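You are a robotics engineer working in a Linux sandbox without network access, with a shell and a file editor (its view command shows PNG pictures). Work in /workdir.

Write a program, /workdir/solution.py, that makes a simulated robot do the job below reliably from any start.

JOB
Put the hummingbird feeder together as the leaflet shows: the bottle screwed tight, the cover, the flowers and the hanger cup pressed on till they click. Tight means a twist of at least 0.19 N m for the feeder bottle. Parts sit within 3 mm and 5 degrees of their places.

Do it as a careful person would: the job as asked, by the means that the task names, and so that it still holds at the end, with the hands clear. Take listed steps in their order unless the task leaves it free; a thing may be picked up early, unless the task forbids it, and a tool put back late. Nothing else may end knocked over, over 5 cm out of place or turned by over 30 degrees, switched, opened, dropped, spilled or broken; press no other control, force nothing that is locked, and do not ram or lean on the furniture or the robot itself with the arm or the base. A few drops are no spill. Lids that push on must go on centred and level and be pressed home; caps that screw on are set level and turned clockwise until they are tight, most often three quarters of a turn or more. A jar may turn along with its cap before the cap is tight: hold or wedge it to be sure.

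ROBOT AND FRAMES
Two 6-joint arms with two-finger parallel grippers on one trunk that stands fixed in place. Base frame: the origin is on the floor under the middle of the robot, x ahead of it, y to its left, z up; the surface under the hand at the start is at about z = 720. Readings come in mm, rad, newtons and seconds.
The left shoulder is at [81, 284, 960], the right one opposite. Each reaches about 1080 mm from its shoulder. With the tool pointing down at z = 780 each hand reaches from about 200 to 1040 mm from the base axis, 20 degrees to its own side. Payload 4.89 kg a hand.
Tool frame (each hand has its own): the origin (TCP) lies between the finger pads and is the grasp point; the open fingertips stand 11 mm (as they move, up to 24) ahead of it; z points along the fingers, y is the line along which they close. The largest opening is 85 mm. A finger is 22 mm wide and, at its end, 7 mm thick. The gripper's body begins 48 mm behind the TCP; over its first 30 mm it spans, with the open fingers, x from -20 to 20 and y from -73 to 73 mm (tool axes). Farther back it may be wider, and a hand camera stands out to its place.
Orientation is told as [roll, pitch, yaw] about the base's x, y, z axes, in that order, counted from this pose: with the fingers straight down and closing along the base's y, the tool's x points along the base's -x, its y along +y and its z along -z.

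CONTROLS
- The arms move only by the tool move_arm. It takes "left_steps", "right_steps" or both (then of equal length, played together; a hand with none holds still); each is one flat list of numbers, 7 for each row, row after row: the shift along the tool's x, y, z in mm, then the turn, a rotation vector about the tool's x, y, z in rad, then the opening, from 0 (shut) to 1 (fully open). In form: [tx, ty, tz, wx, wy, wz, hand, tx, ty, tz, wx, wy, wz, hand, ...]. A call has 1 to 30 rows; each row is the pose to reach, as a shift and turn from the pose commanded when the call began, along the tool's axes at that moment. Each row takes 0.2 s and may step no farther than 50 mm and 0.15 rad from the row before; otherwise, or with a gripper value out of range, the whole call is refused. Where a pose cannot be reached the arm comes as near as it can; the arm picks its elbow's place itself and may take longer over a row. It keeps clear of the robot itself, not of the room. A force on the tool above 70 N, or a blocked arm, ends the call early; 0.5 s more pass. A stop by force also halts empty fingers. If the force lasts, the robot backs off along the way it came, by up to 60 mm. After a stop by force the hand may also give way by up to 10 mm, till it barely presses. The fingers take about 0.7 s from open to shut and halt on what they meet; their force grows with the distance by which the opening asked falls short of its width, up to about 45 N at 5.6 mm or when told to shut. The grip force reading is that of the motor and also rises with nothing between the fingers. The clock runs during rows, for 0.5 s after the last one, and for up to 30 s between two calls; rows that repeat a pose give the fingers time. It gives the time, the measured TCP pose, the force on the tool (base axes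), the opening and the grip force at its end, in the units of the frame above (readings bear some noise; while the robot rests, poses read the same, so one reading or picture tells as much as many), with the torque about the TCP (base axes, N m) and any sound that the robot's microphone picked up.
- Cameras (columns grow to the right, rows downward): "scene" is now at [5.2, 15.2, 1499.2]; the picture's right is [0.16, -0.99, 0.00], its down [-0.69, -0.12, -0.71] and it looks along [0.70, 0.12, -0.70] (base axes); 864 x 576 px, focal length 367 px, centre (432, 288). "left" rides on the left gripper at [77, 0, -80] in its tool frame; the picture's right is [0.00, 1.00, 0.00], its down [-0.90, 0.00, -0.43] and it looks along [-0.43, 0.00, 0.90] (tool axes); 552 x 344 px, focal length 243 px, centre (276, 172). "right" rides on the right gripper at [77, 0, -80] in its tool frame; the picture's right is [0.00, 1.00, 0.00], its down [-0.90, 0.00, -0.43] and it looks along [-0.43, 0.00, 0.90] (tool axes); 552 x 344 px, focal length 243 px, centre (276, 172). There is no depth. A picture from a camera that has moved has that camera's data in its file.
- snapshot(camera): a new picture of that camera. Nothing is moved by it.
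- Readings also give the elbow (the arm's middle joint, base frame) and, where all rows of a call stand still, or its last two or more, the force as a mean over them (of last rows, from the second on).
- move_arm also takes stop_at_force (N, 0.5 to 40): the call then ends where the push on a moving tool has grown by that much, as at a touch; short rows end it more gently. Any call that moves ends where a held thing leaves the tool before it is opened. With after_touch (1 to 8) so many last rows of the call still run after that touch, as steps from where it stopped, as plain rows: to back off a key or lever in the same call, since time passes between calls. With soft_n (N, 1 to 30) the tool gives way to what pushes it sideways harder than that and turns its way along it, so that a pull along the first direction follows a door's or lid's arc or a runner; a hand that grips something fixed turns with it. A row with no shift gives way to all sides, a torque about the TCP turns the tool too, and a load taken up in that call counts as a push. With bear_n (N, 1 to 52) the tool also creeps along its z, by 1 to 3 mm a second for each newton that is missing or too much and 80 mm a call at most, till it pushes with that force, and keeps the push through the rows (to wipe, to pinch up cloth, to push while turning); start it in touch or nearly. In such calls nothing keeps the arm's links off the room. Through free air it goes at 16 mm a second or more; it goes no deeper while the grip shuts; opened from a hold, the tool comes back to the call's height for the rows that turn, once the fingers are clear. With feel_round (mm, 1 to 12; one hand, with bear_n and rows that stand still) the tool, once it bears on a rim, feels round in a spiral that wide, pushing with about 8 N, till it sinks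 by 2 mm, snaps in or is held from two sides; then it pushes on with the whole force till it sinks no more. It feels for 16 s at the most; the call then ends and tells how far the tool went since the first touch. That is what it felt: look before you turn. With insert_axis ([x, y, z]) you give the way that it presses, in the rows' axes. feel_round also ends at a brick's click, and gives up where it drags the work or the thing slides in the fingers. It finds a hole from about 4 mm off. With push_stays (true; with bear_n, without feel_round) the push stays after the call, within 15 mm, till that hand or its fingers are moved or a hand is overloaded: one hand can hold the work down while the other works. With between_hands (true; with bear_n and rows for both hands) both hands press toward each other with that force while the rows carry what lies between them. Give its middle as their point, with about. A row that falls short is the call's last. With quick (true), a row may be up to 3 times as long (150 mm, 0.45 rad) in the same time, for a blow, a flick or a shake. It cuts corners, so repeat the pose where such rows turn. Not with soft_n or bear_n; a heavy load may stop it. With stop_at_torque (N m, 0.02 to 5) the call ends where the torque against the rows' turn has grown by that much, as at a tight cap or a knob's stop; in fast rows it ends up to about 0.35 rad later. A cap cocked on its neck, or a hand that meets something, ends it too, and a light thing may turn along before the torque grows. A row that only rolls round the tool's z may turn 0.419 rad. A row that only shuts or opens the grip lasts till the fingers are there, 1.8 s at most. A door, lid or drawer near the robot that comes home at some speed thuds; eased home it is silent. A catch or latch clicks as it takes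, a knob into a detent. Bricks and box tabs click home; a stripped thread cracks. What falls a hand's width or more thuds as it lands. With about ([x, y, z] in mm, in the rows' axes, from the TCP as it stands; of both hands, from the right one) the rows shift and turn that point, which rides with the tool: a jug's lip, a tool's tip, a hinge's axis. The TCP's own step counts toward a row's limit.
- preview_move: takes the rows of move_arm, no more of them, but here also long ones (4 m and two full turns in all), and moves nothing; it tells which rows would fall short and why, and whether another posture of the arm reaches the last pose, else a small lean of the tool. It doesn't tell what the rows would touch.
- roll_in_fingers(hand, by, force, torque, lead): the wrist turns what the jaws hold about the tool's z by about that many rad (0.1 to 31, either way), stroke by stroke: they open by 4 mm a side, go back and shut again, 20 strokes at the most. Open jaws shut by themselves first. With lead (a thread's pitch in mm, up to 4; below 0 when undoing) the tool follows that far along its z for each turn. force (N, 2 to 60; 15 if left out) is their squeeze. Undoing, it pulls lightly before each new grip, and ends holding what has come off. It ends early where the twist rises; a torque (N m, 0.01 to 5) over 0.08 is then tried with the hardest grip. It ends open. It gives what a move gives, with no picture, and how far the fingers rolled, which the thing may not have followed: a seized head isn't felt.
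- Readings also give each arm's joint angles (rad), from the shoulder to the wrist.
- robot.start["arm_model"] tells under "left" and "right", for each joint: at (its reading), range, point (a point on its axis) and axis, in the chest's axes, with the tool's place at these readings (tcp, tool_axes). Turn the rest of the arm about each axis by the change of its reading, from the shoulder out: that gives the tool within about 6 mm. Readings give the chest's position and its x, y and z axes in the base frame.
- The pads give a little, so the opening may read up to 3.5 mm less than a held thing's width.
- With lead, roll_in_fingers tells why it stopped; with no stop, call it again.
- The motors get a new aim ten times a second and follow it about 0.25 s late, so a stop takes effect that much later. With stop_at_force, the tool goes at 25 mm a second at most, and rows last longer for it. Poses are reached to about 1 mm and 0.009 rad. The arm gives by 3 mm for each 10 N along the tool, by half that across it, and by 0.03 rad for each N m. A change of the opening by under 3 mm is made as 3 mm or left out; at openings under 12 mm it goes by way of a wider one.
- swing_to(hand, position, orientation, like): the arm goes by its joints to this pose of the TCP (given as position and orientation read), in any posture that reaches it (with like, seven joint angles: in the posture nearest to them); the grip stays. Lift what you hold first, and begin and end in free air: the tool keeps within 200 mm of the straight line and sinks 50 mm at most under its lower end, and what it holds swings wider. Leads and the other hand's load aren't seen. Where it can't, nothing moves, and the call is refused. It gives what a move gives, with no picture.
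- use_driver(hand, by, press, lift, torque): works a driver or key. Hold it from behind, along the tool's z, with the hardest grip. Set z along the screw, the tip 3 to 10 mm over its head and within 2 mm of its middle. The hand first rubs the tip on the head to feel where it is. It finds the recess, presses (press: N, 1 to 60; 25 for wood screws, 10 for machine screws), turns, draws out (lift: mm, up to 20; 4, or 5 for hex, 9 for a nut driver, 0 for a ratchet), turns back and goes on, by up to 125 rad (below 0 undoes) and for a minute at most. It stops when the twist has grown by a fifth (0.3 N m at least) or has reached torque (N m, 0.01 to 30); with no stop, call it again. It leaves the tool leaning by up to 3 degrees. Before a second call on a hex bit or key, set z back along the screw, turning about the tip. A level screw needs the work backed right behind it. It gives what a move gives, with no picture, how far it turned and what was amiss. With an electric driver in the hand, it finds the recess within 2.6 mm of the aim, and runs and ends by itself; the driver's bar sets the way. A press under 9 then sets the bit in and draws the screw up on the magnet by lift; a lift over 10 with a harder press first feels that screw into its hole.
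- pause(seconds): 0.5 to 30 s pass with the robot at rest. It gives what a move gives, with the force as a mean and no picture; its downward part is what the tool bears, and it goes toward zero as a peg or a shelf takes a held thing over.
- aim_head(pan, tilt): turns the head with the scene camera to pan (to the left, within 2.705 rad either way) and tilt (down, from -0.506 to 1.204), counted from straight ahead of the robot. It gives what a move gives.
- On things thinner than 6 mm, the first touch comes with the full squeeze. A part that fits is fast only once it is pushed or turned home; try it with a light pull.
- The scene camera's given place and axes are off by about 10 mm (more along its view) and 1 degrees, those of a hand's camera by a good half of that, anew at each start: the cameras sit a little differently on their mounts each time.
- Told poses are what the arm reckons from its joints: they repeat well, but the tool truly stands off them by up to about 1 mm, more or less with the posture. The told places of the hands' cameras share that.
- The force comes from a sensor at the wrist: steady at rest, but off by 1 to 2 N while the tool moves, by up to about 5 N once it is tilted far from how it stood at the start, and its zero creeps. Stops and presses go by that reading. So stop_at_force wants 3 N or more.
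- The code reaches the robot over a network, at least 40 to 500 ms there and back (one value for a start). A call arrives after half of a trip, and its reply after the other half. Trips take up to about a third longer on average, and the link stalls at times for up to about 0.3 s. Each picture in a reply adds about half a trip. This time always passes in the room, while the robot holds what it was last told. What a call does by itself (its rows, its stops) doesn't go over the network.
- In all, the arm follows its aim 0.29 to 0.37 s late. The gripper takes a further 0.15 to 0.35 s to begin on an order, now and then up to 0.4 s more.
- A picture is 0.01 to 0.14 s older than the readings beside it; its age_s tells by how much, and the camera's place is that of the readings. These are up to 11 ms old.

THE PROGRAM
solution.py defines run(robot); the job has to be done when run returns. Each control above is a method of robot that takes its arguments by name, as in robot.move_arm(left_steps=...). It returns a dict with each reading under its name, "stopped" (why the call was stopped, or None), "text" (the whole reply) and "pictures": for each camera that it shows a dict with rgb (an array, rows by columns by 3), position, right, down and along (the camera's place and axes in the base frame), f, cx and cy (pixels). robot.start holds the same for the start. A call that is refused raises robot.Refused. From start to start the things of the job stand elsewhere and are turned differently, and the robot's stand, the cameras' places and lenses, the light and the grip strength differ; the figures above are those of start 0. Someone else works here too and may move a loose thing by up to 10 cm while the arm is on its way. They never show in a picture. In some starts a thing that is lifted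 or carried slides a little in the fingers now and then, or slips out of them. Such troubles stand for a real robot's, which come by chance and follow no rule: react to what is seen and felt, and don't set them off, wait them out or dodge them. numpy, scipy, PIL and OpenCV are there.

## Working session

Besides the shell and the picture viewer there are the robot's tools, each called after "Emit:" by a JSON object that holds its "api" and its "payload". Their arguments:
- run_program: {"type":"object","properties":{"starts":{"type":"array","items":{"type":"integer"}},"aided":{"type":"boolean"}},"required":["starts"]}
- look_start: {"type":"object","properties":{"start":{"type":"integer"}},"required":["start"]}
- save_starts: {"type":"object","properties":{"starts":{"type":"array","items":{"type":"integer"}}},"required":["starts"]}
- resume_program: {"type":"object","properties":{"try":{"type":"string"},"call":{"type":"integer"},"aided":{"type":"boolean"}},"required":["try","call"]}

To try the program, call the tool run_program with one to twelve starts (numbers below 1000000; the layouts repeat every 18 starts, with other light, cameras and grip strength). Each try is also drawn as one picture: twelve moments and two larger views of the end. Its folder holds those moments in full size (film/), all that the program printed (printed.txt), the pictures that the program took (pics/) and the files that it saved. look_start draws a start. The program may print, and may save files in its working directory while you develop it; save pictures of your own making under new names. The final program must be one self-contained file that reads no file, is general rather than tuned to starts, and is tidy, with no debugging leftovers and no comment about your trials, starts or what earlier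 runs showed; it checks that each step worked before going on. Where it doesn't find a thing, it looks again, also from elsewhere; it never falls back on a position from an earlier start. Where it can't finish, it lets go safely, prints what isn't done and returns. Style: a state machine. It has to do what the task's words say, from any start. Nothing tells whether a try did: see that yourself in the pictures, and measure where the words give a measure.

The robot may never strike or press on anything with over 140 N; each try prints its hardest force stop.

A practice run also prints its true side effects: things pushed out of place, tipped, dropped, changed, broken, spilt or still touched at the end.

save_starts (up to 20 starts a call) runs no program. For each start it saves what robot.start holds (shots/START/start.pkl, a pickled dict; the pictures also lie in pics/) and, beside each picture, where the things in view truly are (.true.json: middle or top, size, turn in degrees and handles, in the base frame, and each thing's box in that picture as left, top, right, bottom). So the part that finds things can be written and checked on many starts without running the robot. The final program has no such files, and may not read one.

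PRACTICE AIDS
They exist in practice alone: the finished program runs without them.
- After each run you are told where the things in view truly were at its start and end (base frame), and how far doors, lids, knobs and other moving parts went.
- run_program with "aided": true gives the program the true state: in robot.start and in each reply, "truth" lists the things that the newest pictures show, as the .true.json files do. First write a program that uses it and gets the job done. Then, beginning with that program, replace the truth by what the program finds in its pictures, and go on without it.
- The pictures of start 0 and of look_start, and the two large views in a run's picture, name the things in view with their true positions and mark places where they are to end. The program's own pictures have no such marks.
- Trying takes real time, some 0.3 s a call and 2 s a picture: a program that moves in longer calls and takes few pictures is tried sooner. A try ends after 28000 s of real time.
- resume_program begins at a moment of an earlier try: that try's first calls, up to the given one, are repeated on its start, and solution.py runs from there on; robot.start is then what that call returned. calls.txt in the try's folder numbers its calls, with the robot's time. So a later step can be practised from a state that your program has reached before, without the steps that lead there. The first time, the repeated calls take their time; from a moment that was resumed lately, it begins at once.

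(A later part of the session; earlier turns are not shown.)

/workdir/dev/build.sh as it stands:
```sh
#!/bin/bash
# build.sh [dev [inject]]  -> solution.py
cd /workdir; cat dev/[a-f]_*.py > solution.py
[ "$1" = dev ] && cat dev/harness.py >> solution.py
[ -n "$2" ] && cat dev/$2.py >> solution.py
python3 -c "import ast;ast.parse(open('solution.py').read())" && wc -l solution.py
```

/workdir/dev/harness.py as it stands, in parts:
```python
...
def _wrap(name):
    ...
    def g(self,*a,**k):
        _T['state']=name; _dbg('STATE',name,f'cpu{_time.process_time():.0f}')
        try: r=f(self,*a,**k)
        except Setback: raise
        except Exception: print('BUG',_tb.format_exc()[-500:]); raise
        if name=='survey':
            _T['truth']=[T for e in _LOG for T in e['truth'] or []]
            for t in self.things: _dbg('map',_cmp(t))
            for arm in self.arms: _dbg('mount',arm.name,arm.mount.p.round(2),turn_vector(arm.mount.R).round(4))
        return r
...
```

Emit:
{"api": "run_program", "payload": {"starts": [5003,6001,6002,6003,6004,6005], "aided": true}}

```text
start 5003: the program ran to its end; ended at 805 s after 251 calls; force stops 0; side effects: none; picture: runs/063_start5003/film.png
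truly, at the start (base frame, mm): feeder dish middle [880.0, 195.0, 733.0], turned 92.0 degrees; feeder cover middle [751.0, 414.0, 736.0], turned -47.0 degrees; feeder flower middle [582.0, 51.0, 732.0], turned -157.0 degrees; feeder flower middle [730.0, 158.0, 732.0], turned 157.0 degrees; feeder flower middle [724.0, 30.0, 732.0], turned 168.0 degrees; feeder flower middle [815.0, 71.0, 732.0], turned -27.0 degrees; feeder bottle middle [991.0, 15.0, 748.0], turned 5.0 degrees; hanger cup middle [766.0, 575.0, 744.0], turned -49.0 degrees; flower block middle [775.0, -65.0, 729.0], turned -90.0 degrees; bottle block middle [910.0, -20.0, 732.0], turned -90.0 degrees
truly, at the end (base frame, mm): feeder dish middle [769.0, 503.0, 741.0], turned 95.0 degrees; feeder cover middle [751.0, 414.0, 736.0], turned -47.0 degrees; feeder flower middle [582.0, 51.0, 732.0], turned -157.0 degrees; feeder flower middle [730.0, 158.0, 732.0], turned 157.0 degrees; feeder flower middle [724.0, 30.0, 732.0], turned 168.0 degrees; feeder flower middle [815.0, 71.0, 732.0], turned -27.0 degrees; feeder bottle middle [991.0, 15.0, 748.0], turned 5.0 degrees; hanger cup middle [780.0, 659.0, 750.0], turned 50.0 degrees
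ltiply sequence by non-int of type 'numpy.bool'

choose: can't multiply sequence by non-int of type 'numpy.bool'
BUG rasp
    grasp.cost += 60 / clear + follow_up(grasp)
                               ~~~~~~~~~^^^^^^^
  File "solution.py", line 1498, in follow_up
    return self.laying(arm, load, grasp.width + 8)[0]
           ~~~~~~~~~~~^^^^^^^^^^^^^^^^^^^^^^^^^^^^
  File "solution.py", line 1475, in laying
    unseen = [self.feeder] * self.feeder.propped        # what it rests on may be hidden
             ~~~~~~~~~~~~~~^~~~~~~~~~~~~~~~~~~~~
TypeError: can't multiply sequence by non-int of type 'numpy.bool'

choose: can't multiply sequence by non-int of type 'numpy.bool'
BUG rasp
    grasp.cost += 60 / clear + follow_up(grasp)
                               ~~~~~~~~~^^^^^^^
  File "solution.py", line 1498, in follow_up
    return self.laying(arm, load, grasp.width + 8)[0]
           ~~~~~~~~~~~^^^^^^^^^^^^^^^^^^^^^^^^^^^^
  File "solution.py", line 1475, in laying
    unseen = [self.feeder] * self.feeder.propped        # what it rests on may be hidden
             ~~~~~~~~~~~~~~^~~~~~~~~~~~~~~~~~~~~
TypeError: can't multiply sequence by non-int of type 'numpy.bool'

choose: can't multiply sequence by non-int of type 'numpy.bool'
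BUG rasp
    grasp.cost += 60 / clear + follow_up(grasp)
                               ~~~~~~~~~^^^^^^^
  File "solution.py", line 1498, in follow_up
    return self.laying(arm, load, grasp.width + 8)[0]
           ~~~~~~~~~~~^^^^^^^^^^^^^^^^^^^^^^^^^^^^
  File "solution.py", line 1475, in laying
    unseen = [self.feeder] * self.feeder.propped        # what it rests on may be hidden
             ~~~~~~~~~~~~~~^~~~~~~~~~~~~~~~~~~~~
TypeError: can't multiply sequence by non-int of type 'numpy.bool'

choose: can't multiply sequence by non-int of type 'numpy.bool'
BUG rasp
    grasp.cost += 60 / clear + follow_up(grasp)
                               ~~~~~~~~~^^^^^^^
  File "solution.py", line 1498, in follow_up
    return self.laying(arm, load, grasp.width + 8)[0]
           ~~~~~~~~~~~^^^^^^^^^^^^^^^^^^^^^^^^^^^^
  File "solution.py", line 1475, in laying
    unseen = [self.feeder] * self.feeder.propped        # what it rests on may be hidden
             ~~~~~~~~~~~~~~^~~~~~~~~~~~~~~~~~~~~
TypeError: can't multiply sequence by non-int of type 'numpy.bool'

choose: can't multiply sequence by non-int of type 'numpy.bool'
not done: the cover is not on; 4 flowers are not in; the bottle is not screwed tight; the hanger cup is not on

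start 6001: the program ran to its end; ended at 374 s after 133 calls; force stops 0; side effects: none; picture: runs/063_start6001/film.png
truly, at the start (base frame, mm): feeder dish middle [715.0, 197.0, 733.0], turned 88.0 degrees; feeder cover middle [737.0, 383.0, 736.0], turned 30.0 degrees; feeder flower middle [864.0, 276.0, 732.0], turned 54.0 degrees; feeder flower middle [786.0, 57.0, 732.0], turned 145.0 degrees; feeder flower middle [672.0, -41.0, 729.0], turned -28.0 degrees; feeder flower middle [796.0, -141.0, 732.0], turned -63.0 degrees; feeder bottle middle [958.0, 153.0, 748.0], turned -63.0 degrees; hanger cup middle [701.0, 607.0, 744.0], turned -135.0 degrees; flower block middle [716.0, -45.0, 729.0], turned -93.0 degrees; leaflet middle [1047.0, 551.0, 853.0], turned -75.0 degrees
truly, at the end (base frame, mm): feeder dish middle [716.0, 197.0, 733.0], turned 88.0 degrees; feeder cover middle [716.0, 197.0, 756.0], turned 28.0 degrees; feeder flower middle [864.0, 276.0, 732.0], turned 54.0 degrees; feeder flower middle [677.0, 209.0, 754.0], turned 141.0 degrees; feeder flower middle [672.0, -41.0, 729.0], turned -28.0 degrees; feeder flower middle [764.0, -87.0, 732.0], turned -99.0 degrees; feeder bottle middle [958.0, 153.0, 748.0], turned -63.0 degrees; hanger cup middle [701.0, 607.0, 744.0], turned -135.0 degrees
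the cover is pressed home
mount: the flower has slipped out of the fingers
the flower is pressed home
not done: 3 flowers are not in; the bottle is not screwed tight; the hanger cup is not on

start 6002: the program ran to its end; ended at 830 s after 288 calls; force stops 0; side effects: none; picture: runs/063_start6002/film.png
truly, at the start (base frame, mm): feeder dish middle [678.0, 305.0, 733.0], turned 107.0 degrees; feeder cover middle [910.0, 396.0, 736.0], turned 71.0 degrees; feeder flower middle [883.0, 41.0, 732.0], turned 91.0 degrees; feeder flower middle [739.0, -87.0, 732.0], turned 47.0 degrees; feeder flower middle [1022.0, 233.0, 732.0], turned 122.0 degrees; feeder flower middle [886.0, -94.0, 732.0], turned 55.0 degrees; feeder bottle middle [737.0, 33.0, 748.0], turned 11.0 degrees; hanger cup middle [855.0, 532.0, 744.0], turned -114.0 degrees; flower block middle [825.0, -15.0, 729.0], turned -90.0 degrees; bottle block middle [960.0, 30.0, 732.0], turned -90.0 degrees
truly, at the end (base frame, mm): feeder dish middle [840.0, 82.0, 751.0], turned 96.0 degrees; feeder cover middle [910.0, 396.0, 736.0], turned 71.0 degrees; feeder flower middle [884.0, 30.0, 729.0], turned -163.0 degrees; feeder flower middle [739.0, -87.0, 732.0], turned 47.0 degrees; feeder flower middle [1022.0, 233.0, 732.0], turned 122.0 degrees; feeder flower middle [886.0, -94.0, 732.0], turned 55.0 degrees; feeder bottle middle [640.0, -238.0, 748.0], turned -97.0 degrees; hanger cup middle [855.0, 532.0, 744.0], turned -114.0 degrees
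ltiply sequence by non-int of type 'numpy.bool'

choose: can't multiply sequence by non-int of type 'numpy.bool'
BUG rasp
    grasp.cost += 60 / clear + follow_up(grasp)
                               ~~~~~~~~~^^^^^^^
  File "solution.py", line 1498, in follow_up
    return self.laying(arm, load, grasp.width + 8)[0]
           ~~~~~~~~~~~^^^^^^^^^^^^^^^^^^^^^^^^^^^^
  File "solution.py", line 1475, in laying
    unseen = [self.feeder] * self.feeder.propped        # what it rests on may be hidden
             ~~~~~~~~~~~~~~^~~~~~~~~~~~~~~~~~~~~
TypeError: can't multiply sequence by non-int of type 'numpy.bool'

choose: can't multiply sequence by non-int of type 'numpy.bool'
BUG rasp
    grasp.cost += 60 / clear + follow_up(grasp)
                               ~~~~~~~~~^^^^^^^
  File "solution.py", line 1498, in follow_up
    return self.laying(arm, load, grasp.width + 8)[0]
           ~~~~~~~~~~~^^^^^^^^^^^^^^^^^^^^^^^^^^^^
  File "solution.py", line 1475, in laying
    unseen = [self.feeder] * self.feeder.propped        # what it rests on may be hidden
             ~~~~~~~~~~~~~~^~~~~~~~~~~~~~~~~~~~~
TypeError: can't multiply sequence by non-int of type 'numpy.bool'

choose: can't multiply sequence by non-int of type 'numpy.bool'
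BUG rasp
    grasp.cost += 60 / clear + follow_up(grasp)
                               ~~~~~~~~~^^^^^^^
  File "solution.py", line 1498, in follow_up
    return self.laying(arm, load, grasp.width + 8)[0]
           ~~~~~~~~~~~^^^^^^^^^^^^^^^^^^^^^^^^^^^^
  File "solution.py", line 1475, in laying
    unseen = [self.feeder] * self.feeder.propped        # what it rests on may be hidden
             ~~~~~~~~~~~~~~^~~~~~~~~~~~~~~~~~~~~
TypeError: can't multiply sequence by non-int of type 'numpy.bool'

choose: can't multiply sequence by non-int of type 'numpy.bool'
BUG rasp
    grasp.cost += 60 / clear + follow_up(grasp)
                               ~~~~~~~~~^^^^^^^
  File "solution.py", line 1498, in follow_up
    return self.laying(arm, load, grasp.width + 8)[0]
           ~~~~~~~~~~~^^^^^^^^^^^^^^^^^^^^^^^^^^^^
  File "solution.py", line 1475, in laying
    unseen = [self.feeder] * self.feeder.propped        # what it rests on may be hidden
             ~~~~~~~~~~~~~~^~~~~~~~~~~~~~~~~~~~~
TypeError: can't multiply sequence by non-int of type 'numpy.bool'

choose: can't multiply sequence by non-int of type 'numpy.bool'
not done: the cover is not on; 4 flowers are not in; the bottle is not screwed tight; the hanger cup is not on

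start 6003: the program ran to its end; ended at 681 s after 251 calls; force stops 0; side effects: none; picture: runs/063_start6003/film.png
truly, at the start (base frame, mm): feeder dish middle [845.0, 159.0, 733.0], turned -80.0 degrees; feeder cover middle [851.0, 348.0, 736.0], turned -92.0 degrees; feeder flower middle [659.0, 111.0, 732.0], turned -91.0 degrees; feeder flower middle [630.0, 60.0, 732.0], turned 135.0 degrees; feeder flower middle [864.0, -193.0, 732.0], turned 96.0 degrees; feeder flower middle [599.0, -71.0, 732.0], turned 35.0 degrees; feeder bottle middle [801.0, -92.0, 748.0], turned 17.0 degrees; hanger cup middle [702.0, 512.0, 744.0], turned 172.0 degrees; flower block middle [725.0, -65.0, 729.0], turned -90.0 degrees
truly, at the end (base frame, mm): feeder dish middle [937.0, 381.0, 740.0], turned -86.0 degrees; feeder cover middle [850.0, 348.0, 736.0], turned -91.0 degrees; feeder flower middle [659.0, 111.0, 732.0], turned -91.0 degrees; feeder flower middle [630.0, 60.0, 732.0], turned 135.0 degrees; feeder flower middle [864.0, -193.0, 732.0], turned 96.0 degrees; feeder flower middle [599.0, -71.0, 732.0], turned 35.0 degrees; feeder bottle middle [801.0, -92.0, 748.0], turned 17.0 degrees; hanger cup middle [702.0, 512.0, 744.0], turned 172.0 degrees
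ltiply sequence by non-int of type 'numpy.bool'

choose: can't multiply sequence by non-int of type 'numpy.bool'
BUG rasp
    grasp.cost += 60 / clear + follow_up(grasp)
                               ~~~~~~~~~^^^^^^^
  File "solution.py", line 1498, in follow_up
    return self.laying(arm, load, grasp.width + 8)[0]
           ~~~~~~~~~~~^^^^^^^^^^^^^^^^^^^^^^^^^^^^
  File "solution.py", line 1475, in laying
    unseen = [self.feeder] * self.feeder.propped        # what it rests on may be hidden
             ~~~~~~~~~~~~~~^~~~~~~~~~~~~~~~~~~~~
TypeError: can't multiply sequence by non-int of type 'numpy.bool'

choose: can't multiply sequence by non-int of type 'numpy.bool'
BUG rasp
    grasp.cost += 60 / clear + follow_up(grasp)
                               ~~~~~~~~~^^^^^^^
  File "solution.py", line 1498, in follow_up
    return self.laying(arm, load, grasp.width + 8)[0]
           ~~~~~~~~~~~^^^^^^^^^^^^^^^^^^^^^^^^^^^^
  File "solution.py", line 1475, in laying
    unseen = [self.feeder] * self.feeder.propped        # what it rests on may be hidden
             ~~~~~~~~~~~~~~^~~~~~~~~~~~~~~~~~~~~
TypeError: can't multiply sequence by non-int of type 'numpy.bool'

choose: can't multiply sequence by non-int of type 'numpy.bool'
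BUG rasp
    grasp.cost += 60 / clear + follow_up(grasp)
                               ~~~~~~~~~^^^^^^^
  File "solution.py", line 1498, in follow_up
    return self.laying(arm, load, grasp.width + 8)[0]
           ~~~~~~~~~~~^^^^^^^^^^^^^^^^^^^^^^^^^^^^
  File "solution.py", line 1475, in laying
    unseen = [self.feeder] * self.feeder.propped        # what it rests on may be hidden
             ~~~~~~~~~~~~~~^~~~~~~~~~~~~~~~~~~~~
TypeError: can't multiply sequence by non-int of type 'numpy.bool'

choose: can't multiply sequence by non-int of type 'numpy.bool'
BUG rasp
    grasp.cost += 60 / clear + follow_up(grasp)
                               ~~~~~~~~~^^^^^^^
  File "solution.py", line 1498, in follow_up
    return self.laying(arm, load, grasp.width + 8)[0]
           ~~~~~~~~~~~^^^^^^^^^^^^^^^^^^^^^^^^^^^^
  File "solution.py", line 1475, in laying
    unseen = [self.feeder] * self.feeder.propped        # what it rests on may be hidden
             ~~~~~~~~~~~~~~^~~~~~~~~~~~~~~~~~~~~
TypeError: can't multiply sequence by non-int of type 'numpy.bool'

choose: can't multiply sequence by non-int of type 'numpy.bool'
not done: the cover is not on; 4 flowers are not in; the bottle is not screwed tight; the hanger cup is not on

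start 6004: the program ran to its end; ended at 733 s after 253 calls; force stops 0; side effects: none; picture: runs/063_start6004/film.png
truly, at the start (base frame, mm): feeder dish middle [807.0, 234.0, 733.0], turned -168.0 degrees; feeder cover middle [627.0, 523.0, 736.0], turned -162.0 degrees; feeder flower middle [805.0, 21.0, 732.0], turned 83.0 degrees; feeder flower middle [650.0, -203.0, 732.0], turned -35.0 degrees; feeder flower middle [889.0, -174.0, 732.0], turned 147.0 degrees; feeder flower middle [650.0, -19.0, 732.0], turned 138.0 degrees; feeder bottle middle [736.0, -269.0, 749.0], turned -158.0 degrees; hanger cup middle [624.0, 274.0, 744.0], turned -100.0 degrees; flower block middle [725.0, -115.0, 729.0], turned -90.0 degrees; bottle block middle [860.0, -70.0, 732.0], turned -90.0 degrees
truly, at the end (base frame, mm): feeder dish middle [701.0, 426.0, 733.0], turned -162.0 degrees; feeder cover middle [627.0, 523.0, 736.0], turned -162.0 degrees; feeder flower middle [805.0, 21.0, 732.0], turned 83.0 degrees; feeder flower middle [650.0, -203.0, 732.0], turned -35.0 degrees; feeder flower middle [889.0, -174.0, 732.0], turned 147.0 degrees; feeder flower middle [650.0, -19.0, 732.0], turned 138.0 degrees; feeder bottle middle [736.0, -269.0, 749.0], turned -158.0 degrees; hanger cup middle [624.0, 274.0, 744.0], turned -100.0 degrees
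ltiply sequence by non-int of type 'numpy.bool'

choose: can't multiply sequence by non-int of type 'numpy.bool'
BUG rasp
    grasp.cost += 60 / clear + follow_up(grasp)
                               ~~~~~~~~~^^^^^^^
  File "solution.py", line 1498, in follow_up
    return self.laying(arm, load, grasp.width + 8)[0]
           ~~~~~~~~~~~^^^^^^^^^^^^^^^^^^^^^^^^^^^^
  File "solution.py", line 1475, in laying
    unseen = [self.feeder] * self.feeder.propped        # what it rests on may be hidden
             ~~~~~~~~~~~~~~^~~~~~~~~~~~~~~~~~~~~
TypeError: can't multiply sequence by non-int of type 'numpy.bool'

choose: can't multiply sequence by non-int of type 'numpy.bool'
BUG rasp
    grasp.cost += 60 / clear + follow_up(grasp)
                               ~~~~~~~~~^^^^^^^
  File "solution.py", line 1498, in follow_up
    return self.laying(arm, load, grasp.width + 8)[0]
           ~~~~~~~~~~~^^^^^^^^^^^^^^^^^^^^^^^^^^^^
  File "solution.py", line 1475, in laying
    unseen = [self.feeder] * self.feeder.propped        # what it rests on may be hidden
             ~~~~~~~~~~~~~~^~~~~~~~~~~~~~~~~~~~~
TypeError: can't multiply sequence by non-int of type 'numpy.bool'

choose: can't multiply sequence by non-int of type 'numpy.bool'
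BUG rasp
    grasp.cost += 60 / clear + follow_up(grasp)
                               ~~~~~~~~~^^^^^^^
  File "solution.py", line 1498, in follow_up
    return self.laying(arm, load, grasp.width + 8)[0]
           ~~~~~~~~~~~^^^^^^^^^^^^^^^^^^^^^^^^^^^^
  File "solution.py", line 1475, in laying
    unseen = [self.feeder] * self.feeder.propped        # what it rests on may be hidden
             ~~~~~~~~~~~~~~^~~~~~~~~~~~~~~~~~~~~
TypeError: can't multiply sequence by non-int of type 'numpy.bool'

choose: can't multiply sequence by non-int of type 'numpy.bool'
BUG rasp
    grasp.cost += 60 / clear + follow_up(grasp)
                               ~~~~~~~~~^^^^^^^
  File "solution.py", line 1498, in follow_up
    return self.laying(arm, load, grasp.width + 8)[0]
           ~~~~~~~~~~~^^^^^^^^^^^^^^^^^^^^^^^^^^^^
  File "solution.py", line 1475, in laying
    unseen = [self.feeder] * self.feeder.propped        # what it rests on may be hidden
             ~~~~~~~~~~~~~~^~~~~~~~~~~~~~~~~~~~~
TypeError: can't multiply sequence by non-int of type 'numpy.bool'

choose: can't multiply sequence by non-int of type 'numpy.bool'
not done: the cover is not on; 4 flowers are not in; the bottle is not screwed tight; the hanger cup is not on

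start 6005: the program ran to its end; ended at 810 s after 253 calls; force stops 0; side effects: none; picture: runs/063_start6005/film.png
truly, at the start (base frame, mm): feeder dish middle [911.0, 177.0, 733.0], turned -174.0 degrees; feeder cover middle [890.0, 401.0, 736.0], turned 111.0 degrees; feeder flower middle [852.0, -263.0, 732.0], turned -176.0 degrees; feeder flower middle [725.0, 142.0, 732.0], turned -166.0 degrees; feeder flower middle [962.0, 13.0, 732.0], turned 45.0 degrees; feeder flower middle [699.0, -116.0, 732.0], turned 107.0 degrees; feeder bottle middle [693.0, 19.0, 748.0], turned -100.0 degrees; hanger cup middle [759.0, 265.0, 744.0], turned -177.0 degrees; flower block middle [825.0, -115.0, 729.0], turned -90.0 degrees
truly, at the end (base frame, mm): feeder dish middle [757.0, -183.0, 743.0], turned -165.0 degrees; feeder cover middle [890.0, 401.0, 736.0], turned 111.0 degrees; feeder flower middle [852.0, -263.0, 732.0], turned -176.0 degrees; feeder flower middle [725.0, 142.0, 732.0], turned -166.0 degrees; feeder flower middle [962.0, 13.0, 732.0], turned 45.0 degrees; feeder flower middle [653.0, -114.0, 729.0], turned -101.0 degrees; feeder bottle middle [693.0, 19.0, 748.0], turned -100.0 degrees; hanger cup middle [759.0, 265.0, 744.0], turned -177.0 degrees
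ltiply sequence by non-int of type 'numpy.bool'

choose: can't multiply sequence by non-int of type 'numpy.bool'
BUG rasp
    grasp.cost += 60 / clear + follow_up(grasp)
                               ~~~~~~~~~^^^^^^^
  File "solution.py", line 1498, in follow_up
    return self.laying(arm, load, grasp.width + 8)[0]
           ~~~~~~~~~~~^^^^^^^^^^^^^^^^^^^^^^^^^^^^
  File "solution.py", line 1475, in laying
    unseen = [self.feeder] * self.feeder.propped        # what it rests on may be hidden
             ~~~~~~~~~~~~~~^~~~~~~~~~~~~~~~~~~~~
TypeError: can't multiply sequence by non-int of type 'numpy.bool'

choose: can't multiply sequence by non-int of type 'numpy.bool'
BUG rasp
    grasp.cost += 60 / clear + follow_up(grasp)
                               ~~~~~~~~~^^^^^^^
  File "solution.py", line 1498, in follow_up
    return self.laying(arm, load, grasp.width + 8)[0]
           ~~~~~~~~~~~^^^^^^^^^^^^^^^^^^^^^^^^^^^^
  File "solution.py", line 1475, in laying
    unseen = [self.feeder] * self.feeder.propped        # what it rests on may be hidden
             ~~~~~~~~~~~~~~^~~~~~~~~~~~~~~~~~~~~
TypeError: can't multiply sequence by non-int of type 'numpy.bool'

choose: can't multiply sequence by non-int of type 'numpy.bool'
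BUG rasp
    grasp.cost += 60 / clear + follow_up(grasp)
                               ~~~~~~~~~^^^^^^^
  File "solution.py", line 1498, in follow_up
    return self.laying(arm, load, grasp.width + 8)[0]
           ~~~~~~~~~~~^^^^^^^^^^^^^^^^^^^^^^^^^^^^
  File "solution.py", line 1475, in laying
    unseen = [self.feeder] * self.feeder.propped        # what it rests on may be hidden
             ~~~~~~~~~~~~~~^~~~~~~~~~~~~~~~~~~~~
TypeError: can't multiply sequence by non-int of type 'numpy.bool'

choose: can't multiply sequence by non-int of type 'numpy.bool'
BUG rasp
    grasp.cost += 60 / clear + follow_up(grasp)
                               ~~~~~~~~~^^^^^^^
  File "solution.py", line 1498, in follow_up
    return self.laying(arm, load, grasp.width + 8)[0]
           ~~~~~~~~~~~^^^^^^^^^^^^^^^^^^^^^^^^^^^^
  File "solution.py", line 1475, in laying
    unseen = [self.feeder] * self.feeder.propped        # what it rests on may be hidden
             ~~~~~~~~~~~~~~^~~~~~~~~~~~~~~~~~~~~
TypeError: can't multiply sequence by non-int of type 'numpy.bool'

choose: can't multiply sequence by non-int of type 'numpy.bool'
not done: the cover is not on; 4 flowers are not in; the bottle is not screwed tight; the hanger cup is not on
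```

```bash
cd /workdir && grep -n "propped" dev/[a-f]_*.py | cut -c1-190; for s in 5003 6002 6003 6004 6005; do echo "== $s"; grep -h "INJECT\|stray\|true dish" runs/063_start$s/trace.txt | head -5 | cut -c1-200; done
```

```text
dev/b_shapes.py:85:    propped: bool = False       # it rests on something other than the bare table
dev/c_vision.py:526:    propped = fit.pose.p[2] > ground.p[2] + 4 or off_rest > (2.5 if shape is DISH else 10)
dev/c_vision.py:527:    return Thing(shape, fit.pose, score, propped)
dev/e_plan.py:213:    best, tries, least = None, 0, 1.0 if thing.propped else 2.5
dev/f_job.py:147:            unseen = [self.feeder] * self.feeder.propped        # what it rests on may be hidden
dev/f_job.py:178:        pairs.sort(key=lambda pair: (not pair[0].propped, length(pair[0].middle - pair[1].base)))
dev/f_job.py:182:                plans.append((grasp.cost - 100 * self.part.propped, self.part, arm, grasp))
dev/f_job.py:298:        ways = freedom(1.5 * np.eye(3), 0.05 * np.eye(3)) if self.part.propped else table_freedom(shape, pose, 5)
dev/f_job.py:309:            same = [thing for thing in found if thing.shape is known.shape and known is not part and not known.propped
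dev/f_job.py:314:        fresh = min((thing for thing in found if thing.shape is part.shape and not part.propped),
dev/f_job.py:319:        elif kept.support > (0.25 if part.propped else 0.5):
dev/f_job.py:322:            return part.propped and kept.seen < 0.3
dev/f_job.py:418:            pose = dish.pose if dish.propped else resting(DISH, dish.middle)
dev/f_job.py:419:            self.feeder = Thing(DISH, with_spoke_yaw(views[0], pose), propped=dish.propped)
dev/f_job.py:540:        uncovered, self.feeder, self.dish_placed = self.feeder.propped, thing, True
== 5003
   # INJECT dish near cup 48 [762. 506. 728.]
   # PRINT INJECT dish near cup 48 [762. 506. 728.]
   # PRINT lay_down: INJECTED drop of the dish
   # pic 27 stray dish [769. 502. 739.] tilt8.6 s0.62 ERR[-0.1 -1.  -1.8] truetilt8 propped
   # true dish [((769.0, 503.0, 741.0), 8)] 4 views
== 6002
   # INJECT dish near flower block 35 [765.  74. 728.]
   # PRINT INJECT dish near flower block 35 [765.  74. 728.]
   # PRINT lay_down: INJECTED drop of the dish
   # pic 28 stray dish [793.  72. 767.] tilt20.0 s0.81 ERR[-0.4 -0.2 -0.9] truetilt20 propped
   # true dish [((793.0, 72.0, 768.0), 20)] 4 views
== 6003
   # INJECT dish near cover 38 [933. 401. 728.]
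   # PRINT INJECT dish near cover 38 [933. 401. 728.]
   # PRINT lay_down: INJECTED drop of the dish
   # pic 27 stray dish [936. 382. 739.] tilt7.3 s0.68 ERR[-0.6  0.5 -1.2] truetilt8 propped
   # true dish [((937.0, 381.0, 740.0), 8)] 4 views
== 6004
   # INJECT dish near cover 59 [696. 426. 728.]
   # PRINT INJECT dish near cover 59 [696. 426. 728.]
   # PRINT lay_down: INJECTED drop of the dish
   # pic 27 stray dish [701. 426. 731.] tilt1.0 s0.59 ERR[ 0.5  0.3 -2. ] truetilt0 
   # true dish [((701.0, 426.0, 733.0), 0)] 4 views
== 6005
   # INJECT dish near flower block 39 [ 761. -179.  728.]
   # PRINT INJECT dish near flower block 39 [ 761. -179.  728.]
   # PRINT lay_down: INJECTED drop of the dish
   # pic 27 stray dish [ 758. -183.  742.] tilt11.3 s0.69 ERR[ 0.5 -0.3 -1.5] truetilt11 propped
   # true dish [((757.0, -183.0, 743.0), 11)] 4 views
```

```bash
cd /workdir && python3 - <<'EOF'
import re
p='dev/f_job.py'; s=open(p).read()
old="            unseen = [self.feeder] * self.feeder.propped        # what it rests on may be hidden\n"
new="            unseen = [self.feeder] if self.feeder.propped else []       # what it rests on may be hidden\n"
assert old in s
open(p,'w').write(s.replace(old,new))
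EOF
sed -i "s/print('BUG',_tb.format_exc()\[-500:\]); raise/print('BUG',_tb.format_exc()[-300:]) if not _T.get('bug') else None; _T['bug']=1; raise/" dev/harness.py
grep -n "\] \* \|) \* \[" dev/[a-f]_*.py | cut -c1-160; sed -n 470,576p dev/c_vision.py; dev/build.sh dev dishdrop
```

```text
dev/c_vision.py:92:        hulls.append((solid[order], pixels[order], length(sides), unit(sides[:, ::-1] * (1, -1))))
dev/c_vision.py:100:        own = corner[k] + share[:, None] * (np.roll(corner, -1, axis=0)[k] - corner[k])
dev/c_vision.py:104:                free &= (pixels @ other[3].T - np.sum(other[1] * other[3], axis=1)).max(axis=1) > 0.7
dev/c_vision.py:113:    profile = sample(view.maps[tint], pixels[:, None] + offsets[:, None] * normals[:, None])
dev/c_vision.py:123:        colours = sample(view.rgb, pixels[:, None] + (edge[:, None] + near)[..., None] * normals[:, None])
dev/c_vision.py:128:    return np.where(found & view.shows(pixels + edge[:, None] * normals), edge, np.nan)
dev/c_vision.py:194:            turns = [turn(vector) for vector in (ways[3:] * amounts).T if vector.any()]
dev/c_vision.py:256:    turns = [0.4 * Z] * bool(lying or shape.holes or shape.flowers) + [0.4 * pose.z] * (shape is FLOWER)
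dev/c_vision.py:283:    return Pose(pose.p, pose.R @ turn(yaws[np.argmax(profile)] * Z))
dev/c_vision.py:350:    pairs = [[side * (half[k] + d) * np.eye(3)[k] + steps * half[1 - k] * np.eye(3)[1 - k] + shape.middle * Z
dev/c_vision.py:511:    ways = freedom(8 * np.eye(3), [0.3 * pose.x, 0.3 * pose.y] + [0.4 * pose.z] * (shape in (FLOWER, COVER)))
dev/c_vision.py:552:                       + [0.3 * expected.z] * (shape in (FLOWER, COVER)))
dev/d_arm.py:119:        pan, pitch = turn(-self.side * joints[0] * Z), joints[1] + joints[2] - joints[3]
dev/d_arm.py:121:             @ turn(self.side * joints[5] * Z) @ DOWN)
dev/d_arm.py:122:        elbow = UPPER_ARM * turn(joints[1] * Y)[:, 2]
dev/d_arm.py:163:            stopped = self.play(piece + piece[-1:] * 2)
dev/d_arm.py:167:                stopped = self.play(piece[-1:] * 2)
dev/d_arm.py:186:        pose, push = self.pose, float(np.clip(force - toward[2] * self.idle_push, 1, 52))
dev/d_arm.py:187:        return self.play([pose] * rows, bear_n=push, insert_axis=[float(c) for c in toward @ pose.R], **options)
dev/d_arm.py:191:        self.link.call("move_arm", **{f"{self.name}_steps": [0.0] * 6 + [self.opening / FULL_GAP]})
dev/f_job.py:304:        shapes = [DISH] * (part is self.feeder) + self.loose_shapes()
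dev/f_job.py:758:            return arm.joints[5] * arm.side
dev/f_job.py:774:                arm.play([screwed(0.1 if twist < 0.1 else 0.04 if twist < 0.26 else 0.015)] * 3)
        weighed += [(0.14, [hint]) for hint in rough
                    if all(length(hint.middle - group[0].middle) >= 60 for group in groups)]
        weighed.sort(key=lambda pair: -pair[0])
        things += [best_rival(views, group) for weight, group in weighed[:shape.count] if weight > 0.13]
    return things


def spots_in_space(views, shape, near):
    """Places near by, on the table or a little above, at which all the views show the shape's tint."""
    step = shape.radius / 4
    places = corners(*(np.arange(c - 140, c + 140, step) for c in near[:2]), TABLE + np.arange(8, 70, step))
    votes, voters = np.ones(len(places)), np.zeros(len(places))
    for view in views:
        pixels = view.project(places)
        shown = view.shows(pixels)
        blurred = cv2.GaussianBlur(view.mask(shape.tint), (0, 0), 0.6 * shape.radius * view.scale_at(near))
        votes, voters = np.where(shown, np.minimum(votes, sample(blurred, pixels)), votes), voters + shown
    votes[voters < 2] = 0
    spots = []
    while votes.max() > 0.25 and len(spots) < shape.count + 2:
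        spots.append(places[np.argmax(votes)])
        votes[length(places - spots[-1]) < 1.6 * shape.radius] = 0
    return spots


def rough_poses(views, shape, spot):
    """The poses at a spot, in any attitude, whose silhouettes suit the views best."""
    turns = [turn(yaw * Z) @ turn(tilt * Y) for tilt in np.arange(0, 181, 20) * DEG
             for yaw in np.linspace(0, 2 * np.pi, 1 + int(17 * abs(np.sin(tilt))), endpoint=False)]
    poses = [Pose(spot - shape.middle * R[:, 2], R) for R in turns]
    views = [view for view in views if view.shows(view.project(spot[None]))[0]]
    matches = zip(*(overlaps(view, shape, poses, 0.5 * shape.middle) for view in views))
    best = sorted(matches, key=lambda match: -sum(share for share, _ in match))[:6]
    return [Pose(np.mean([pose.p for _, pose in match], axis=0), match[0][1].R) for match in best]


def settle_freely(views, shape, pose):
    """A thing that may rest on anything, fitted from a rough pose, and scored.

    The cover is as red as the dish that it may lie on, so it is scored by its edges and holes alone.
    """
    ways = freedom(8 * np.eye(3), [0.3 * pose.x, 0.3 * pose.y] + [0.4 * pose.z] * (shape in (FLOWER, COVER)))
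    pose = fit_jointly(views, shape, pose, ways, (10, 5, 3)).pose
    if shape is COVER:
        fits = [fit_jointly(views, shape, with_hole_yaw(view, shape, pose), ways, (6, 3, 2), True) for view in views]
    else:
        fits = [fit_jointly(views, shape, Pose(pose.p, pose.R @ turn(spin * DEG * Z)), ways, (3, 2, 2))
                for spin in shape.spins]
    fit = max(fits, key=lambda fit: fit.support)
    shares = [overlaps(view, shape, [fit.pose], 0)[0][0] for view in views
              if view.shows(view.project(fit.pose.outer(shape.middle * Z)[None]))[0]]
    ground = on_table(shape, fit.pose.outer(shape.middle * Z), fit.pose.R)
    off_rest = min(abs(angle_between(fit.pose.z, Z) / DEG - tilt) for tilt in shape.tilts)
    if len(shares) < 2 or fit.pose.p[2] < ground.p[2] - 5:
        return Thing(shape, fit.pose)
    score = fit.support if shape is COVER else (np.mean(shares) + fit.support) / 2
    propped = fit.pose.p[2] > ground.p[2] + 4 or off_rest > (2.5 if shape is DISH else 10)
    return Thing(shape, fit.pose, score, propped)


def askew_on(dish):
    """Rough poses of a cover that lies off centre on the dish, or leans on its ring."""
    return [Pose(dish.p + off * outward + z * Z, turn(tilt * DEG * np.cross(Z, outward)))
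            for outward in (heading(k * 45 * DEG) for k in range(8)) for off, z, tilt in ((25, 25, -6), (85, 14, 17))]


def detect_strays(views, shape, near, guesses):
    """The things of this shape that several views show near a place, however and wherever they rest."""
    poses = guesses + [pose for spot in spots_in_space(views, shape, near) for pose in rough_poses(views, shape, spot)
                       if shape not in (DISH, COVER) or pose.z[2] > 0.7]
    return distinct([thing for thing in (settle_freely(views, shape, pose) for pose in poses) if thing.score > 0.55])


def fit_held(view, shape, tool, expected, just_gripped):
    """The pose of a thing between the fingers, which may have slid or swung from the expected one.

    A flower is too small to tell its distance well, so there the expected pose counts for more.
    """
    def ways(shift, slide, swing):
        across = [unit(v - expected.z * (v @ expected.z)) for v in (np.cross(tool.y, expected.z), tool.y)]
        return freedom([shift * unit(np.cross(tool.y, Z)), 0.7 * tool.y, slide * Z],
                       [1.5 * DEG * across[0], swing * DEG * across[1]]
                       + [0.3 * expected.z] * (shape in (FLOWER, COVER)))

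    def fitted(pose, ways, reaches):
        if shape is FLOWER:
            poses = [Pose(pose.p, pose.R @ turn(spin * DEG * Z)) for spin in range(-36, 36, 9)]
            pose = max(poses, key=lambda pose: fit_outline(view, shape, pose, ways, reaches[:2]).support)
        fit = fit_outline(view, shape, pose, ways, reaches)
        if shape is COVER:
            fit.pose = fit_outline(view, shape, with_hole_yaw(view, shape, fit.pose), ways, (2, 2), True).pose
        return fit

    likely = (1.5, 0.7, 2) if shape is not FLOWER else (1.5, 0.4, 4) if just_gripped else (0.3, 0.3, 2)
    best = fitted(expected, ways(*likely), (6, 3, 2, 2))
    if best.support < 0.7 or best.surprise > 3.5:
        pads = tool.outer(12 * Z)
        poses = [expected.turned(turn(swing * DEG * tool.y), pads) for swing in (0, -12, 12, -25, 25)]
        poses += [expected.shifted(-sunk * Z) for sunk in (6, -6, 14)]
        poses += [expected.shifted(slid * expected.z) for slid in (-40, -20, 20, 40) if shape is BOTTLE]
        for pose in poses:
            fit = fitted(pose, ways(3, 6, 10), (16, 8, 4, 2, 2))
            if fit.support > 1.12 * best.support and fit.seen > 0.7 * best.seen:
                best = fit
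    return best


2277 solution.py
```

Emit:
{"api": "run_program", "payload": {"starts": [5003,6002,6003,6004,6005,6006], "aided": true}}

```text
start 5003: the program ran to its end; ended at 663 s after 219 calls; force stops 0; side effects: none; picture: runs/064_start5003/film.png
truly, at the start (base frame, mm): feeder dish middle [880.0, 195.0, 733.0], turned 92.0 degrees; feeder cover middle [751.0, 414.0, 736.0], turned -47.0 degrees; feeder flower middle [582.0, 51.0, 732.0], turned -157.0 degrees; feeder flower middle [730.0, 158.0, 732.0], turned 157.0 degrees; feeder flower middle [724.0, 30.0, 732.0], turned 168.0 degrees; feeder flower middle [815.0, 71.0, 732.0], turned -27.0 degrees; feeder bottle middle [991.0, 15.0, 748.0], turned 5.0 degrees; hanger cup middle [766.0, 575.0, 744.0], turned -49.0 degrees; flower block middle [775.0, -65.0, 729.0], turned -90.0 degrees; bottle block middle [910.0, -20.0, 732.0], turned -90.0 degrees
truly, at the end (base frame, mm): feeder dish middle [621.0, -101.0, 733.0], turned -40.0 degrees; feeder cover middle [621.0, -101.0, 756.0], turned -70.0 degrees; feeder flower middle [659.0, -118.0, 754.0], turned -153.0 degrees; feeder flower middle [730.0, 158.0, 732.0], turned 157.0 degrees; feeder flower middle [724.0, 30.0, 732.0], turned 168.0 degrees; feeder flower middle [815.0, 71.0, 732.0], turned -27.0 degrees; feeder bottle middle [991.0, 15.0, 748.0], turned 5.0 degrees; hanger cup middle [765.0, 578.0, 744.0], turned -64.0 degrees
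INJECT dish near cup 48 [762. 506. 728.]
lay_down: INJECTED drop of the dish
approach: the dish does not show as it did
the cover is pressed home
the flower is pressed home
not done: 3 flowers are not in; the bottle is not screwed tight; the hanger cup is not on

start 6002: the program ran to its end; ended at 477 s after 178 calls; force stops 0; side effects: none; picture: runs/064_start6002/film.png
truly, at the start (base frame, mm): feeder dish middle [678.0, 305.0, 733.0], turned 107.0 degrees; feeder cover middle [910.0, 396.0, 736.0], turned 71.0 degrees; feeder flower middle [883.0, 41.0, 732.0], turned 91.0 degrees; feeder flower middle [739.0, -87.0, 732.0], turned 47.0 degrees; feeder flower middle [1022.0, 233.0, 732.0], turned 122.0 degrees; feeder flower middle [886.0, -94.0, 732.0], turned 55.0 degrees; feeder bottle middle [737.0, 33.0, 748.0], turned 11.0 degrees; hanger cup middle [855.0, 532.0, 744.0], turned -114.0 degrees; flower block middle [825.0, -15.0, 729.0], turned -90.0 degrees; bottle block middle [960.0, 30.0, 732.0], turned -90.0 degrees
truly, at the end (base frame, mm): feeder dish middle [602.0, 38.0, 733.0], turned 103.0 degrees; feeder cover middle [602.0, 38.0, 756.0], turned 72.0 degrees; feeder flower middle [903.0, 34.0, 729.0], turned 86.0 degrees; feeder flower middle [765.0, -139.0, 732.0], turned 97.0 degrees; feeder flower middle [1022.0, 233.0, 732.0], turned 122.0 degrees; feeder flower middle [886.0, -94.0, 732.0], turned 55.0 degrees; feeder bottle middle [758.0, 38.0, 747.0], turned 11.0 degrees; hanger cup middle [855.0, 532.0, 744.0], turned -114.0 degrees
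INJECT dish near flower block 35 [766.  73. 728.]
lay_down: INJECTED drop of the dish
the cover is pressed home
lay_down: there is no place for the flower
recover: there is no place for the flower
recover: there is no place for the flower
recover: there is no place for the flower
recover: there is no place for the flower
recover: there is no place for the flower
recover: there is no place for the flower
recover: there is no place for the flower
not done: 4 flowers are not in; the bottle is not screwed tight; the hanger cup is not on

start 6003: the program ran to its end; ended at 447 s after 176 calls; force stops 0; side effects: none; picture: runs/064_start6003/film.png
truly, at the start (base frame, mm): feeder dish middle [845.0, 159.0, 733.0], turned -80.0 degrees; feeder cover middle [851.0, 348.0, 736.0], turned -92.0 degrees; feeder flower middle [659.0, 111.0, 732.0], turned -91.0 degrees; feeder flower middle [630.0, 60.0, 732.0], turned 135.0 degrees; feeder flower middle [864.0, -193.0, 732.0], turned 96.0 degrees; feeder flower middle [599.0, -71.0, 732.0], turned 35.0 degrees; feeder bottle middle [801.0, -92.0, 748.0], turned 17.0 degrees; hanger cup middle [702.0, 512.0, 744.0], turned 172.0 degrees; flower block middle [725.0, -65.0, 729.0], turned -90.0 degrees
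truly, at the end (base frame, mm): feeder dish middle [662.0, 261.0, 733.0], turned -61.0 degrees; feeder cover middle [662.0, 261.0, 756.0], turned -91.0 degrees; feeder flower middle [659.0, 111.0, 732.0], turned -91.0 degrees; feeder flower middle [630.0, 60.0, 732.0], turned 135.0 degrees; feeder flower middle [864.0, -193.0, 732.0], turned 96.0 degrees; feeder flower middle [633.0, 232.0, 754.0], turned 49.0 degrees; feeder bottle middle [801.0, -92.0, 748.0], turned 17.0 degrees; hanger cup middle [702.0, 512.0, 744.0], turned 172.0 degrees
INJECT dish near cover 38 [933. 401. 728.]
lay_down: INJECTED drop of the dish
the cover is pressed home
the flower is pressed home
not done: 3 flowers are not in; the bottle is not screwed tight; the hanger cup is not on

start 6004: the program ran to its end; ended at 388 s after 146 calls; force stops 0; side effects: none; picture: runs/064_start6004/film.png
truly, at the start (base frame, mm): feeder dish middle [807.0, 234.0, 733.0], turned -168.0 degrees; feeder cover middle [627.0, 523.0, 736.0], turned -162.0 degrees; feeder flower middle [805.0, 21.0, 732.0], turned 83.0 degrees; feeder flower middle [650.0, -203.0, 732.0], turned -35.0 degrees; feeder flower middle [889.0, -174.0, 732.0], turned 147.0 degrees; feeder flower middle [650.0, -19.0, 732.0], turned 138.0 degrees; feeder bottle middle [736.0, -269.0, 749.0], turned -158.0 degrees; hanger cup middle [624.0, 274.0, 744.0], turned -100.0 degrees; flower block middle [725.0, -115.0, 729.0], turned -90.0 degrees; bottle block middle [860.0, -70.0, 732.0], turned -90.0 degrees
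truly, at the end (base frame, mm): feeder dish middle [679.0, 121.0, 733.0], turned 161.0 degrees; feeder cover middle [679.0, 121.0, 756.0], turned -168.0 degrees; feeder flower middle [805.0, 21.0, 732.0], turned 83.0 degrees; feeder flower middle [656.0, 87.0, 754.0], turned -10.0 degrees; feeder flower middle [889.0, -174.0, 732.0], turned 147.0 degrees; feeder flower middle [650.0, -19.0, 732.0], turned 138.0 degrees; feeder bottle middle [736.0, -269.0, 749.0], turned -158.0 degrees; hanger cup middle [624.0, 274.0, 744.0], turned -100.0 degrees
INJECT dish near cover 59 [696. 426. 728.]
lay_down: INJECTED drop of the dish
the cover is pressed home
the flower is pressed home
not done: 3 flowers are not in; the bottle is not screwed tight; the hanger cup is not on

start 6005: the program ran to its end; ended at 528 s after 175 calls; force stops 0; side effects: none; picture: runs/064_start6005/film.png
truly, at the start (base frame, mm): feeder dish middle [911.0, 177.0, 733.0], turned -174.0 degrees; feeder cover middle [890.0, 401.0, 736.0], turned 111.0 degrees; feeder flower middle [852.0, -263.0, 732.0], turned -176.0 degrees; feeder flower middle [725.0, 142.0, 732.0], turned -166.0 degrees; feeder flower middle [962.0, 13.0, 732.0], turned 45.0 degrees; feeder flower middle [699.0, -116.0, 732.0], turned 107.0 degrees; feeder bottle middle [693.0, 19.0, 748.0], turned -100.0 degrees; hanger cup middle [759.0, 265.0, 744.0], turned -177.0 degrees; flower block middle [825.0, -115.0, 729.0], turned -90.0 degrees
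truly, at the end (base frame, mm): feeder dish middle [600.0, 199.0, 733.0], turned -121.0 degrees; feeder cover middle [600.0, 199.0, 756.0], turned 88.0 degrees; feeder flower middle [852.0, -263.0, 732.0], turned -176.0 degrees; feeder flower middle [725.0, 142.0, 732.0], turned -166.0 degrees; feeder flower middle [962.0, 13.0, 732.0], turned 45.0 degrees; feeder flower middle [630.0, 227.0, 754.0], turned 66.0 degrees; feeder bottle middle [693.0, 19.0, 748.0], turned -100.0 degrees; hanger cup middle [759.0, 265.0, 744.0], turned -177.0 degrees
INJECT dish near flower block 38 [ 762. -179.  728.]
lay_down: INJECTED drop of the dish
the cover is pressed home
the flower is pressed home
not done: 3 flowers are not in; the bottle is not screwed tight; the hanger cup is not on

start 6006: the program ran to its end; ended at 368 s after 144 calls; force stops 0; side effects: none; picture: runs/064_start6006/film.png
truly, at the start (base frame, mm): feeder dish middle [877.0, 156.0, 733.0], turned 88.0 degrees; feeder cover middle [937.0, 390.0, 736.0], turned -160.0 degrees; feeder flower middle [697.0, -173.0, 732.0], turned -27.0 degrees; feeder flower middle [672.0, -66.0, 732.0], turned -105.0 degrees; feeder flower middle [884.0, -206.0, 732.0], turned 124.0 degrees; feeder flower middle [855.0, -97.0, 732.0], turned -151.0 degrees; feeder bottle middle [1054.0, -129.0, 748.0], turned 5.0 degrees; hanger cup middle [840.0, 550.0, 744.0], turned -150.0 degrees; flower block middle [775.0, -65.0, 729.0], turned -90.0 degrees; bottle block middle [910.0, -20.0, 732.0], turned -90.0 degrees
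truly, at the end (base frame, mm): feeder dish middle [641.0, 98.0, 733.0], turned 40.0 degrees; feeder cover middle [641.0, 98.0, 756.0], turned -170.0 degrees; feeder flower middle [617.0, 65.0, 754.0], turned -9.0 degrees; feeder flower middle [672.0, -66.0, 732.0], turned -105.0 degrees; feeder flower middle [884.0, -206.0, 732.0], turned 124.0 degrees; feeder flower middle [855.0, -97.0, 732.0], turned -151.0 degrees; feeder bottle middle [1054.0, -129.0, 748.0], turned 5.0 degrees; hanger cup middle [794.0, 539.0, 748.0], turned 114.0 degrees
INJECT dish near cup 56 [913. 597. 728.]
lay_down: INJECTED drop of the dish
the cover is pressed home
the flower is pressed home
not done: 3 flowers are not in; the bottle is not screwed tight; the hanger cup is not on
```

```bash
cd /workdir; /tmp/tr 064_start6002 | grep -n "STATE\|PRINT" | tail -42 | cut -c1-110 | head -30; /tmp/tr 064_start6002 | tail -62 | head -48
```

```text
51:STATE pick cpu64
53:STATE lift cpu64
54:STATE lay_down cpu64
56:STATE survey cpu64
70:STATE choose cpu80
71:STATE approach cpu81
74:STATE pick cpu81
76:STATE lift cpu81
78:STATE mount cpu81
87:PRINT the cover is pressed home
88:STATE choose cpu82
89:STATE approach cpu83
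91:STATE pick cpu84
95:STATE approach cpu84
100:STATE pick cpu87
102:STATE lift cpu87
104:STATE lay_down cpu87
105:PRINT lay_down: there is no place for the flower
106:STATE recover cpu87
107:STATE lay_down cpu87
108:PRINT recover: there is no place for the flower
109:STATE recover cpu87
110:STATE lay_down cpu87
111:PRINT recover: there is no place for the flower
112:STATE recover cpu87
113:STATE lay_down cpu87
114:PRINT recover: there is no place for the flower
115:STATE recover cpu87
116:STATE lay_down cpu87
117:PRINT recover: there is no place for the flower
mount right [ 76. -0.74 -82.34] [-0.3566 -0.356 1.5404]
STATE choose cpu80
STATE approach cpu81
pic 42 det cover [909. 395. 736.] tilt0.0 s0.92 ERR[-0.7 -0.5 0.5] truetilt0
pic 42 det cup [855. 532. 744.] tilt92.0 s0.83 ERR[ 0.2 -0.1 0.1] truetilt92
STATE pick cpu81
132 t385.4 left n12 {'saf': 7} p[907.1, 395.3, 758.4] F[-0.4, 0.2, 0.0] Tz0.01 gap62.1 
STATE lift cpu81
pic 44 held cover [903. 396. 813.] tilt0.5 s0.93 ERR[-0.4 -0.6 0.4] truetilt1 seen0.81 surp0.6 dfoot [ 0.5 -0.1 0.1] dang 0.4 foot [902.6 396.3 796.9]
STATE mount cpu81
pic 46 held cover [608. -31. 817.] tilt0.2 s0.75 ERR[-1. -0. -0.5] truetilt1 seen0.81 surp0.4 dfoot [-0. -0. -0.1] dang 0.1 foot [607.9 -31. 800. ]
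pic 46 feeder True dish [602. 39. 733.] tilt0.0 s0.00 ERR[-0.1 -0.3 0. ] truetilt0 yaw164.0 off x-3.19 y69.87 z80.0
pic 47 held cover [601. 40. 773.] tilt0.1 s0.86 ERR[-0.9 -0.3 -0.3] truetilt0 seen0.81 surp0.3 dfoot [ 0. 0.1 -0.2] dang 0.3 foot [601.1 39.7 756.2]
pic 47 feeder True dish [601. 39. 733.] tilt0.0 s0.00 ERR[-0.5 0.1 0. ] truetilt0 yaw163.0 off x0.34 y-0.57 z36.2
145 t406.4 left n9 {'saf': 4} p[599.7, 38.2, 779.1] F[0.1, -0.3, 0.9] Tz0.04 gap42.1 STOP 7 
pic 48 held cover [601. 39. 758.] tilt0.9 s0.79 ERR[-0.5 -0.4 0.6] truetilt0 seen0.81 surp0.9 dfoot [-0.5 0. -0.4] dang 0.9 foot [601.7 38.6 741.1]
147 t409.3 left n10 {'bear_n': 41.0} p[600.5, 38.1, 774.9] F[-6.3, 3.4, 41.1] Tz0.15 gap41.6 ['heard: snap']
148 t411.3 left n6 {'bear_n': 1.0} p[600.4, 38.1, 775.2] F[0.4, -0.8, 0.4] Tz0.06 gap41.6 
PRINT the cover is pressed home
STATE choose cpu82
STATE approach cpu83
pic 49 det flower [739. -87. 732.] tilt0.0 s0.93 ERR[ 0.1 -0.3 0. ] truetilt0
STATE pick cpu84
157 t434.9 right n13 {'saf': 7} p[739.8, -87.3, 757.0] F[0.1, 0.0, -0.6] Tz0.01 gap46.4 
pic 51 det bottle [759. 38. 748.] tilt90.0 s0.77 ERR[ 1.1 -0.4 1. ] truetilt89
pic 51 det flower [ 793. -151. 729.] tilt62.5 s0.91 ERR[ 3.2 -2.6 -2.8] truetilt180
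STATE approach cpu84
pic 52 det flower [ 792. -150. 732.] tilt180.0 s0.84 ERR[ 1.6 -1.6 0. ] truetilt180
pic 52 det flower [886. -94. 732.] tilt0.0 s0.83 ERR[ 0.2 -0.1 0. ] truetilt0
pic 53 det flower [ 790. -149. 732.] tilt180.0 s0.93 ERR[-0. -0.7 0. ] truetilt180
pic 53 det flower [886. -94. 732.] tilt0.0 s0.91 ERR[-0.4 0.3 0. ] truetilt0
STATE pick cpu87
167 t454.4 right n13 {'saf': 7} p[782.2, -145.9, 748.5] F[0.6, -0.2, 0.8] Tz-0.01 gap29.2 
STATE lift cpu87
pic 55 held flower [ 764. -139. 807.] tilt175.7 s0.89 ERR[-0.4 0.1 0.5] truetilt179 seen0.34 surp1.7 dfoot [-1.1 0.2 -1.3] dang 3.8 foot [ 762.8 -138.5 819.4]
STATE lay_down cpu87
PRINT lay_down: there is no place for the flower
STATE recover cpu87
STATE lay_down cpu87
PRINT recover: there is no place for the flower
STATE recover cpu87
STATE lay_down cpu87
PRINT recover: there is no place for the flower
STATE recover cpu87
STATE lay_down cpu87
PRINT recover: there is no place for the flower
STATE recover cpu87
STATE lay_down cpu87
```

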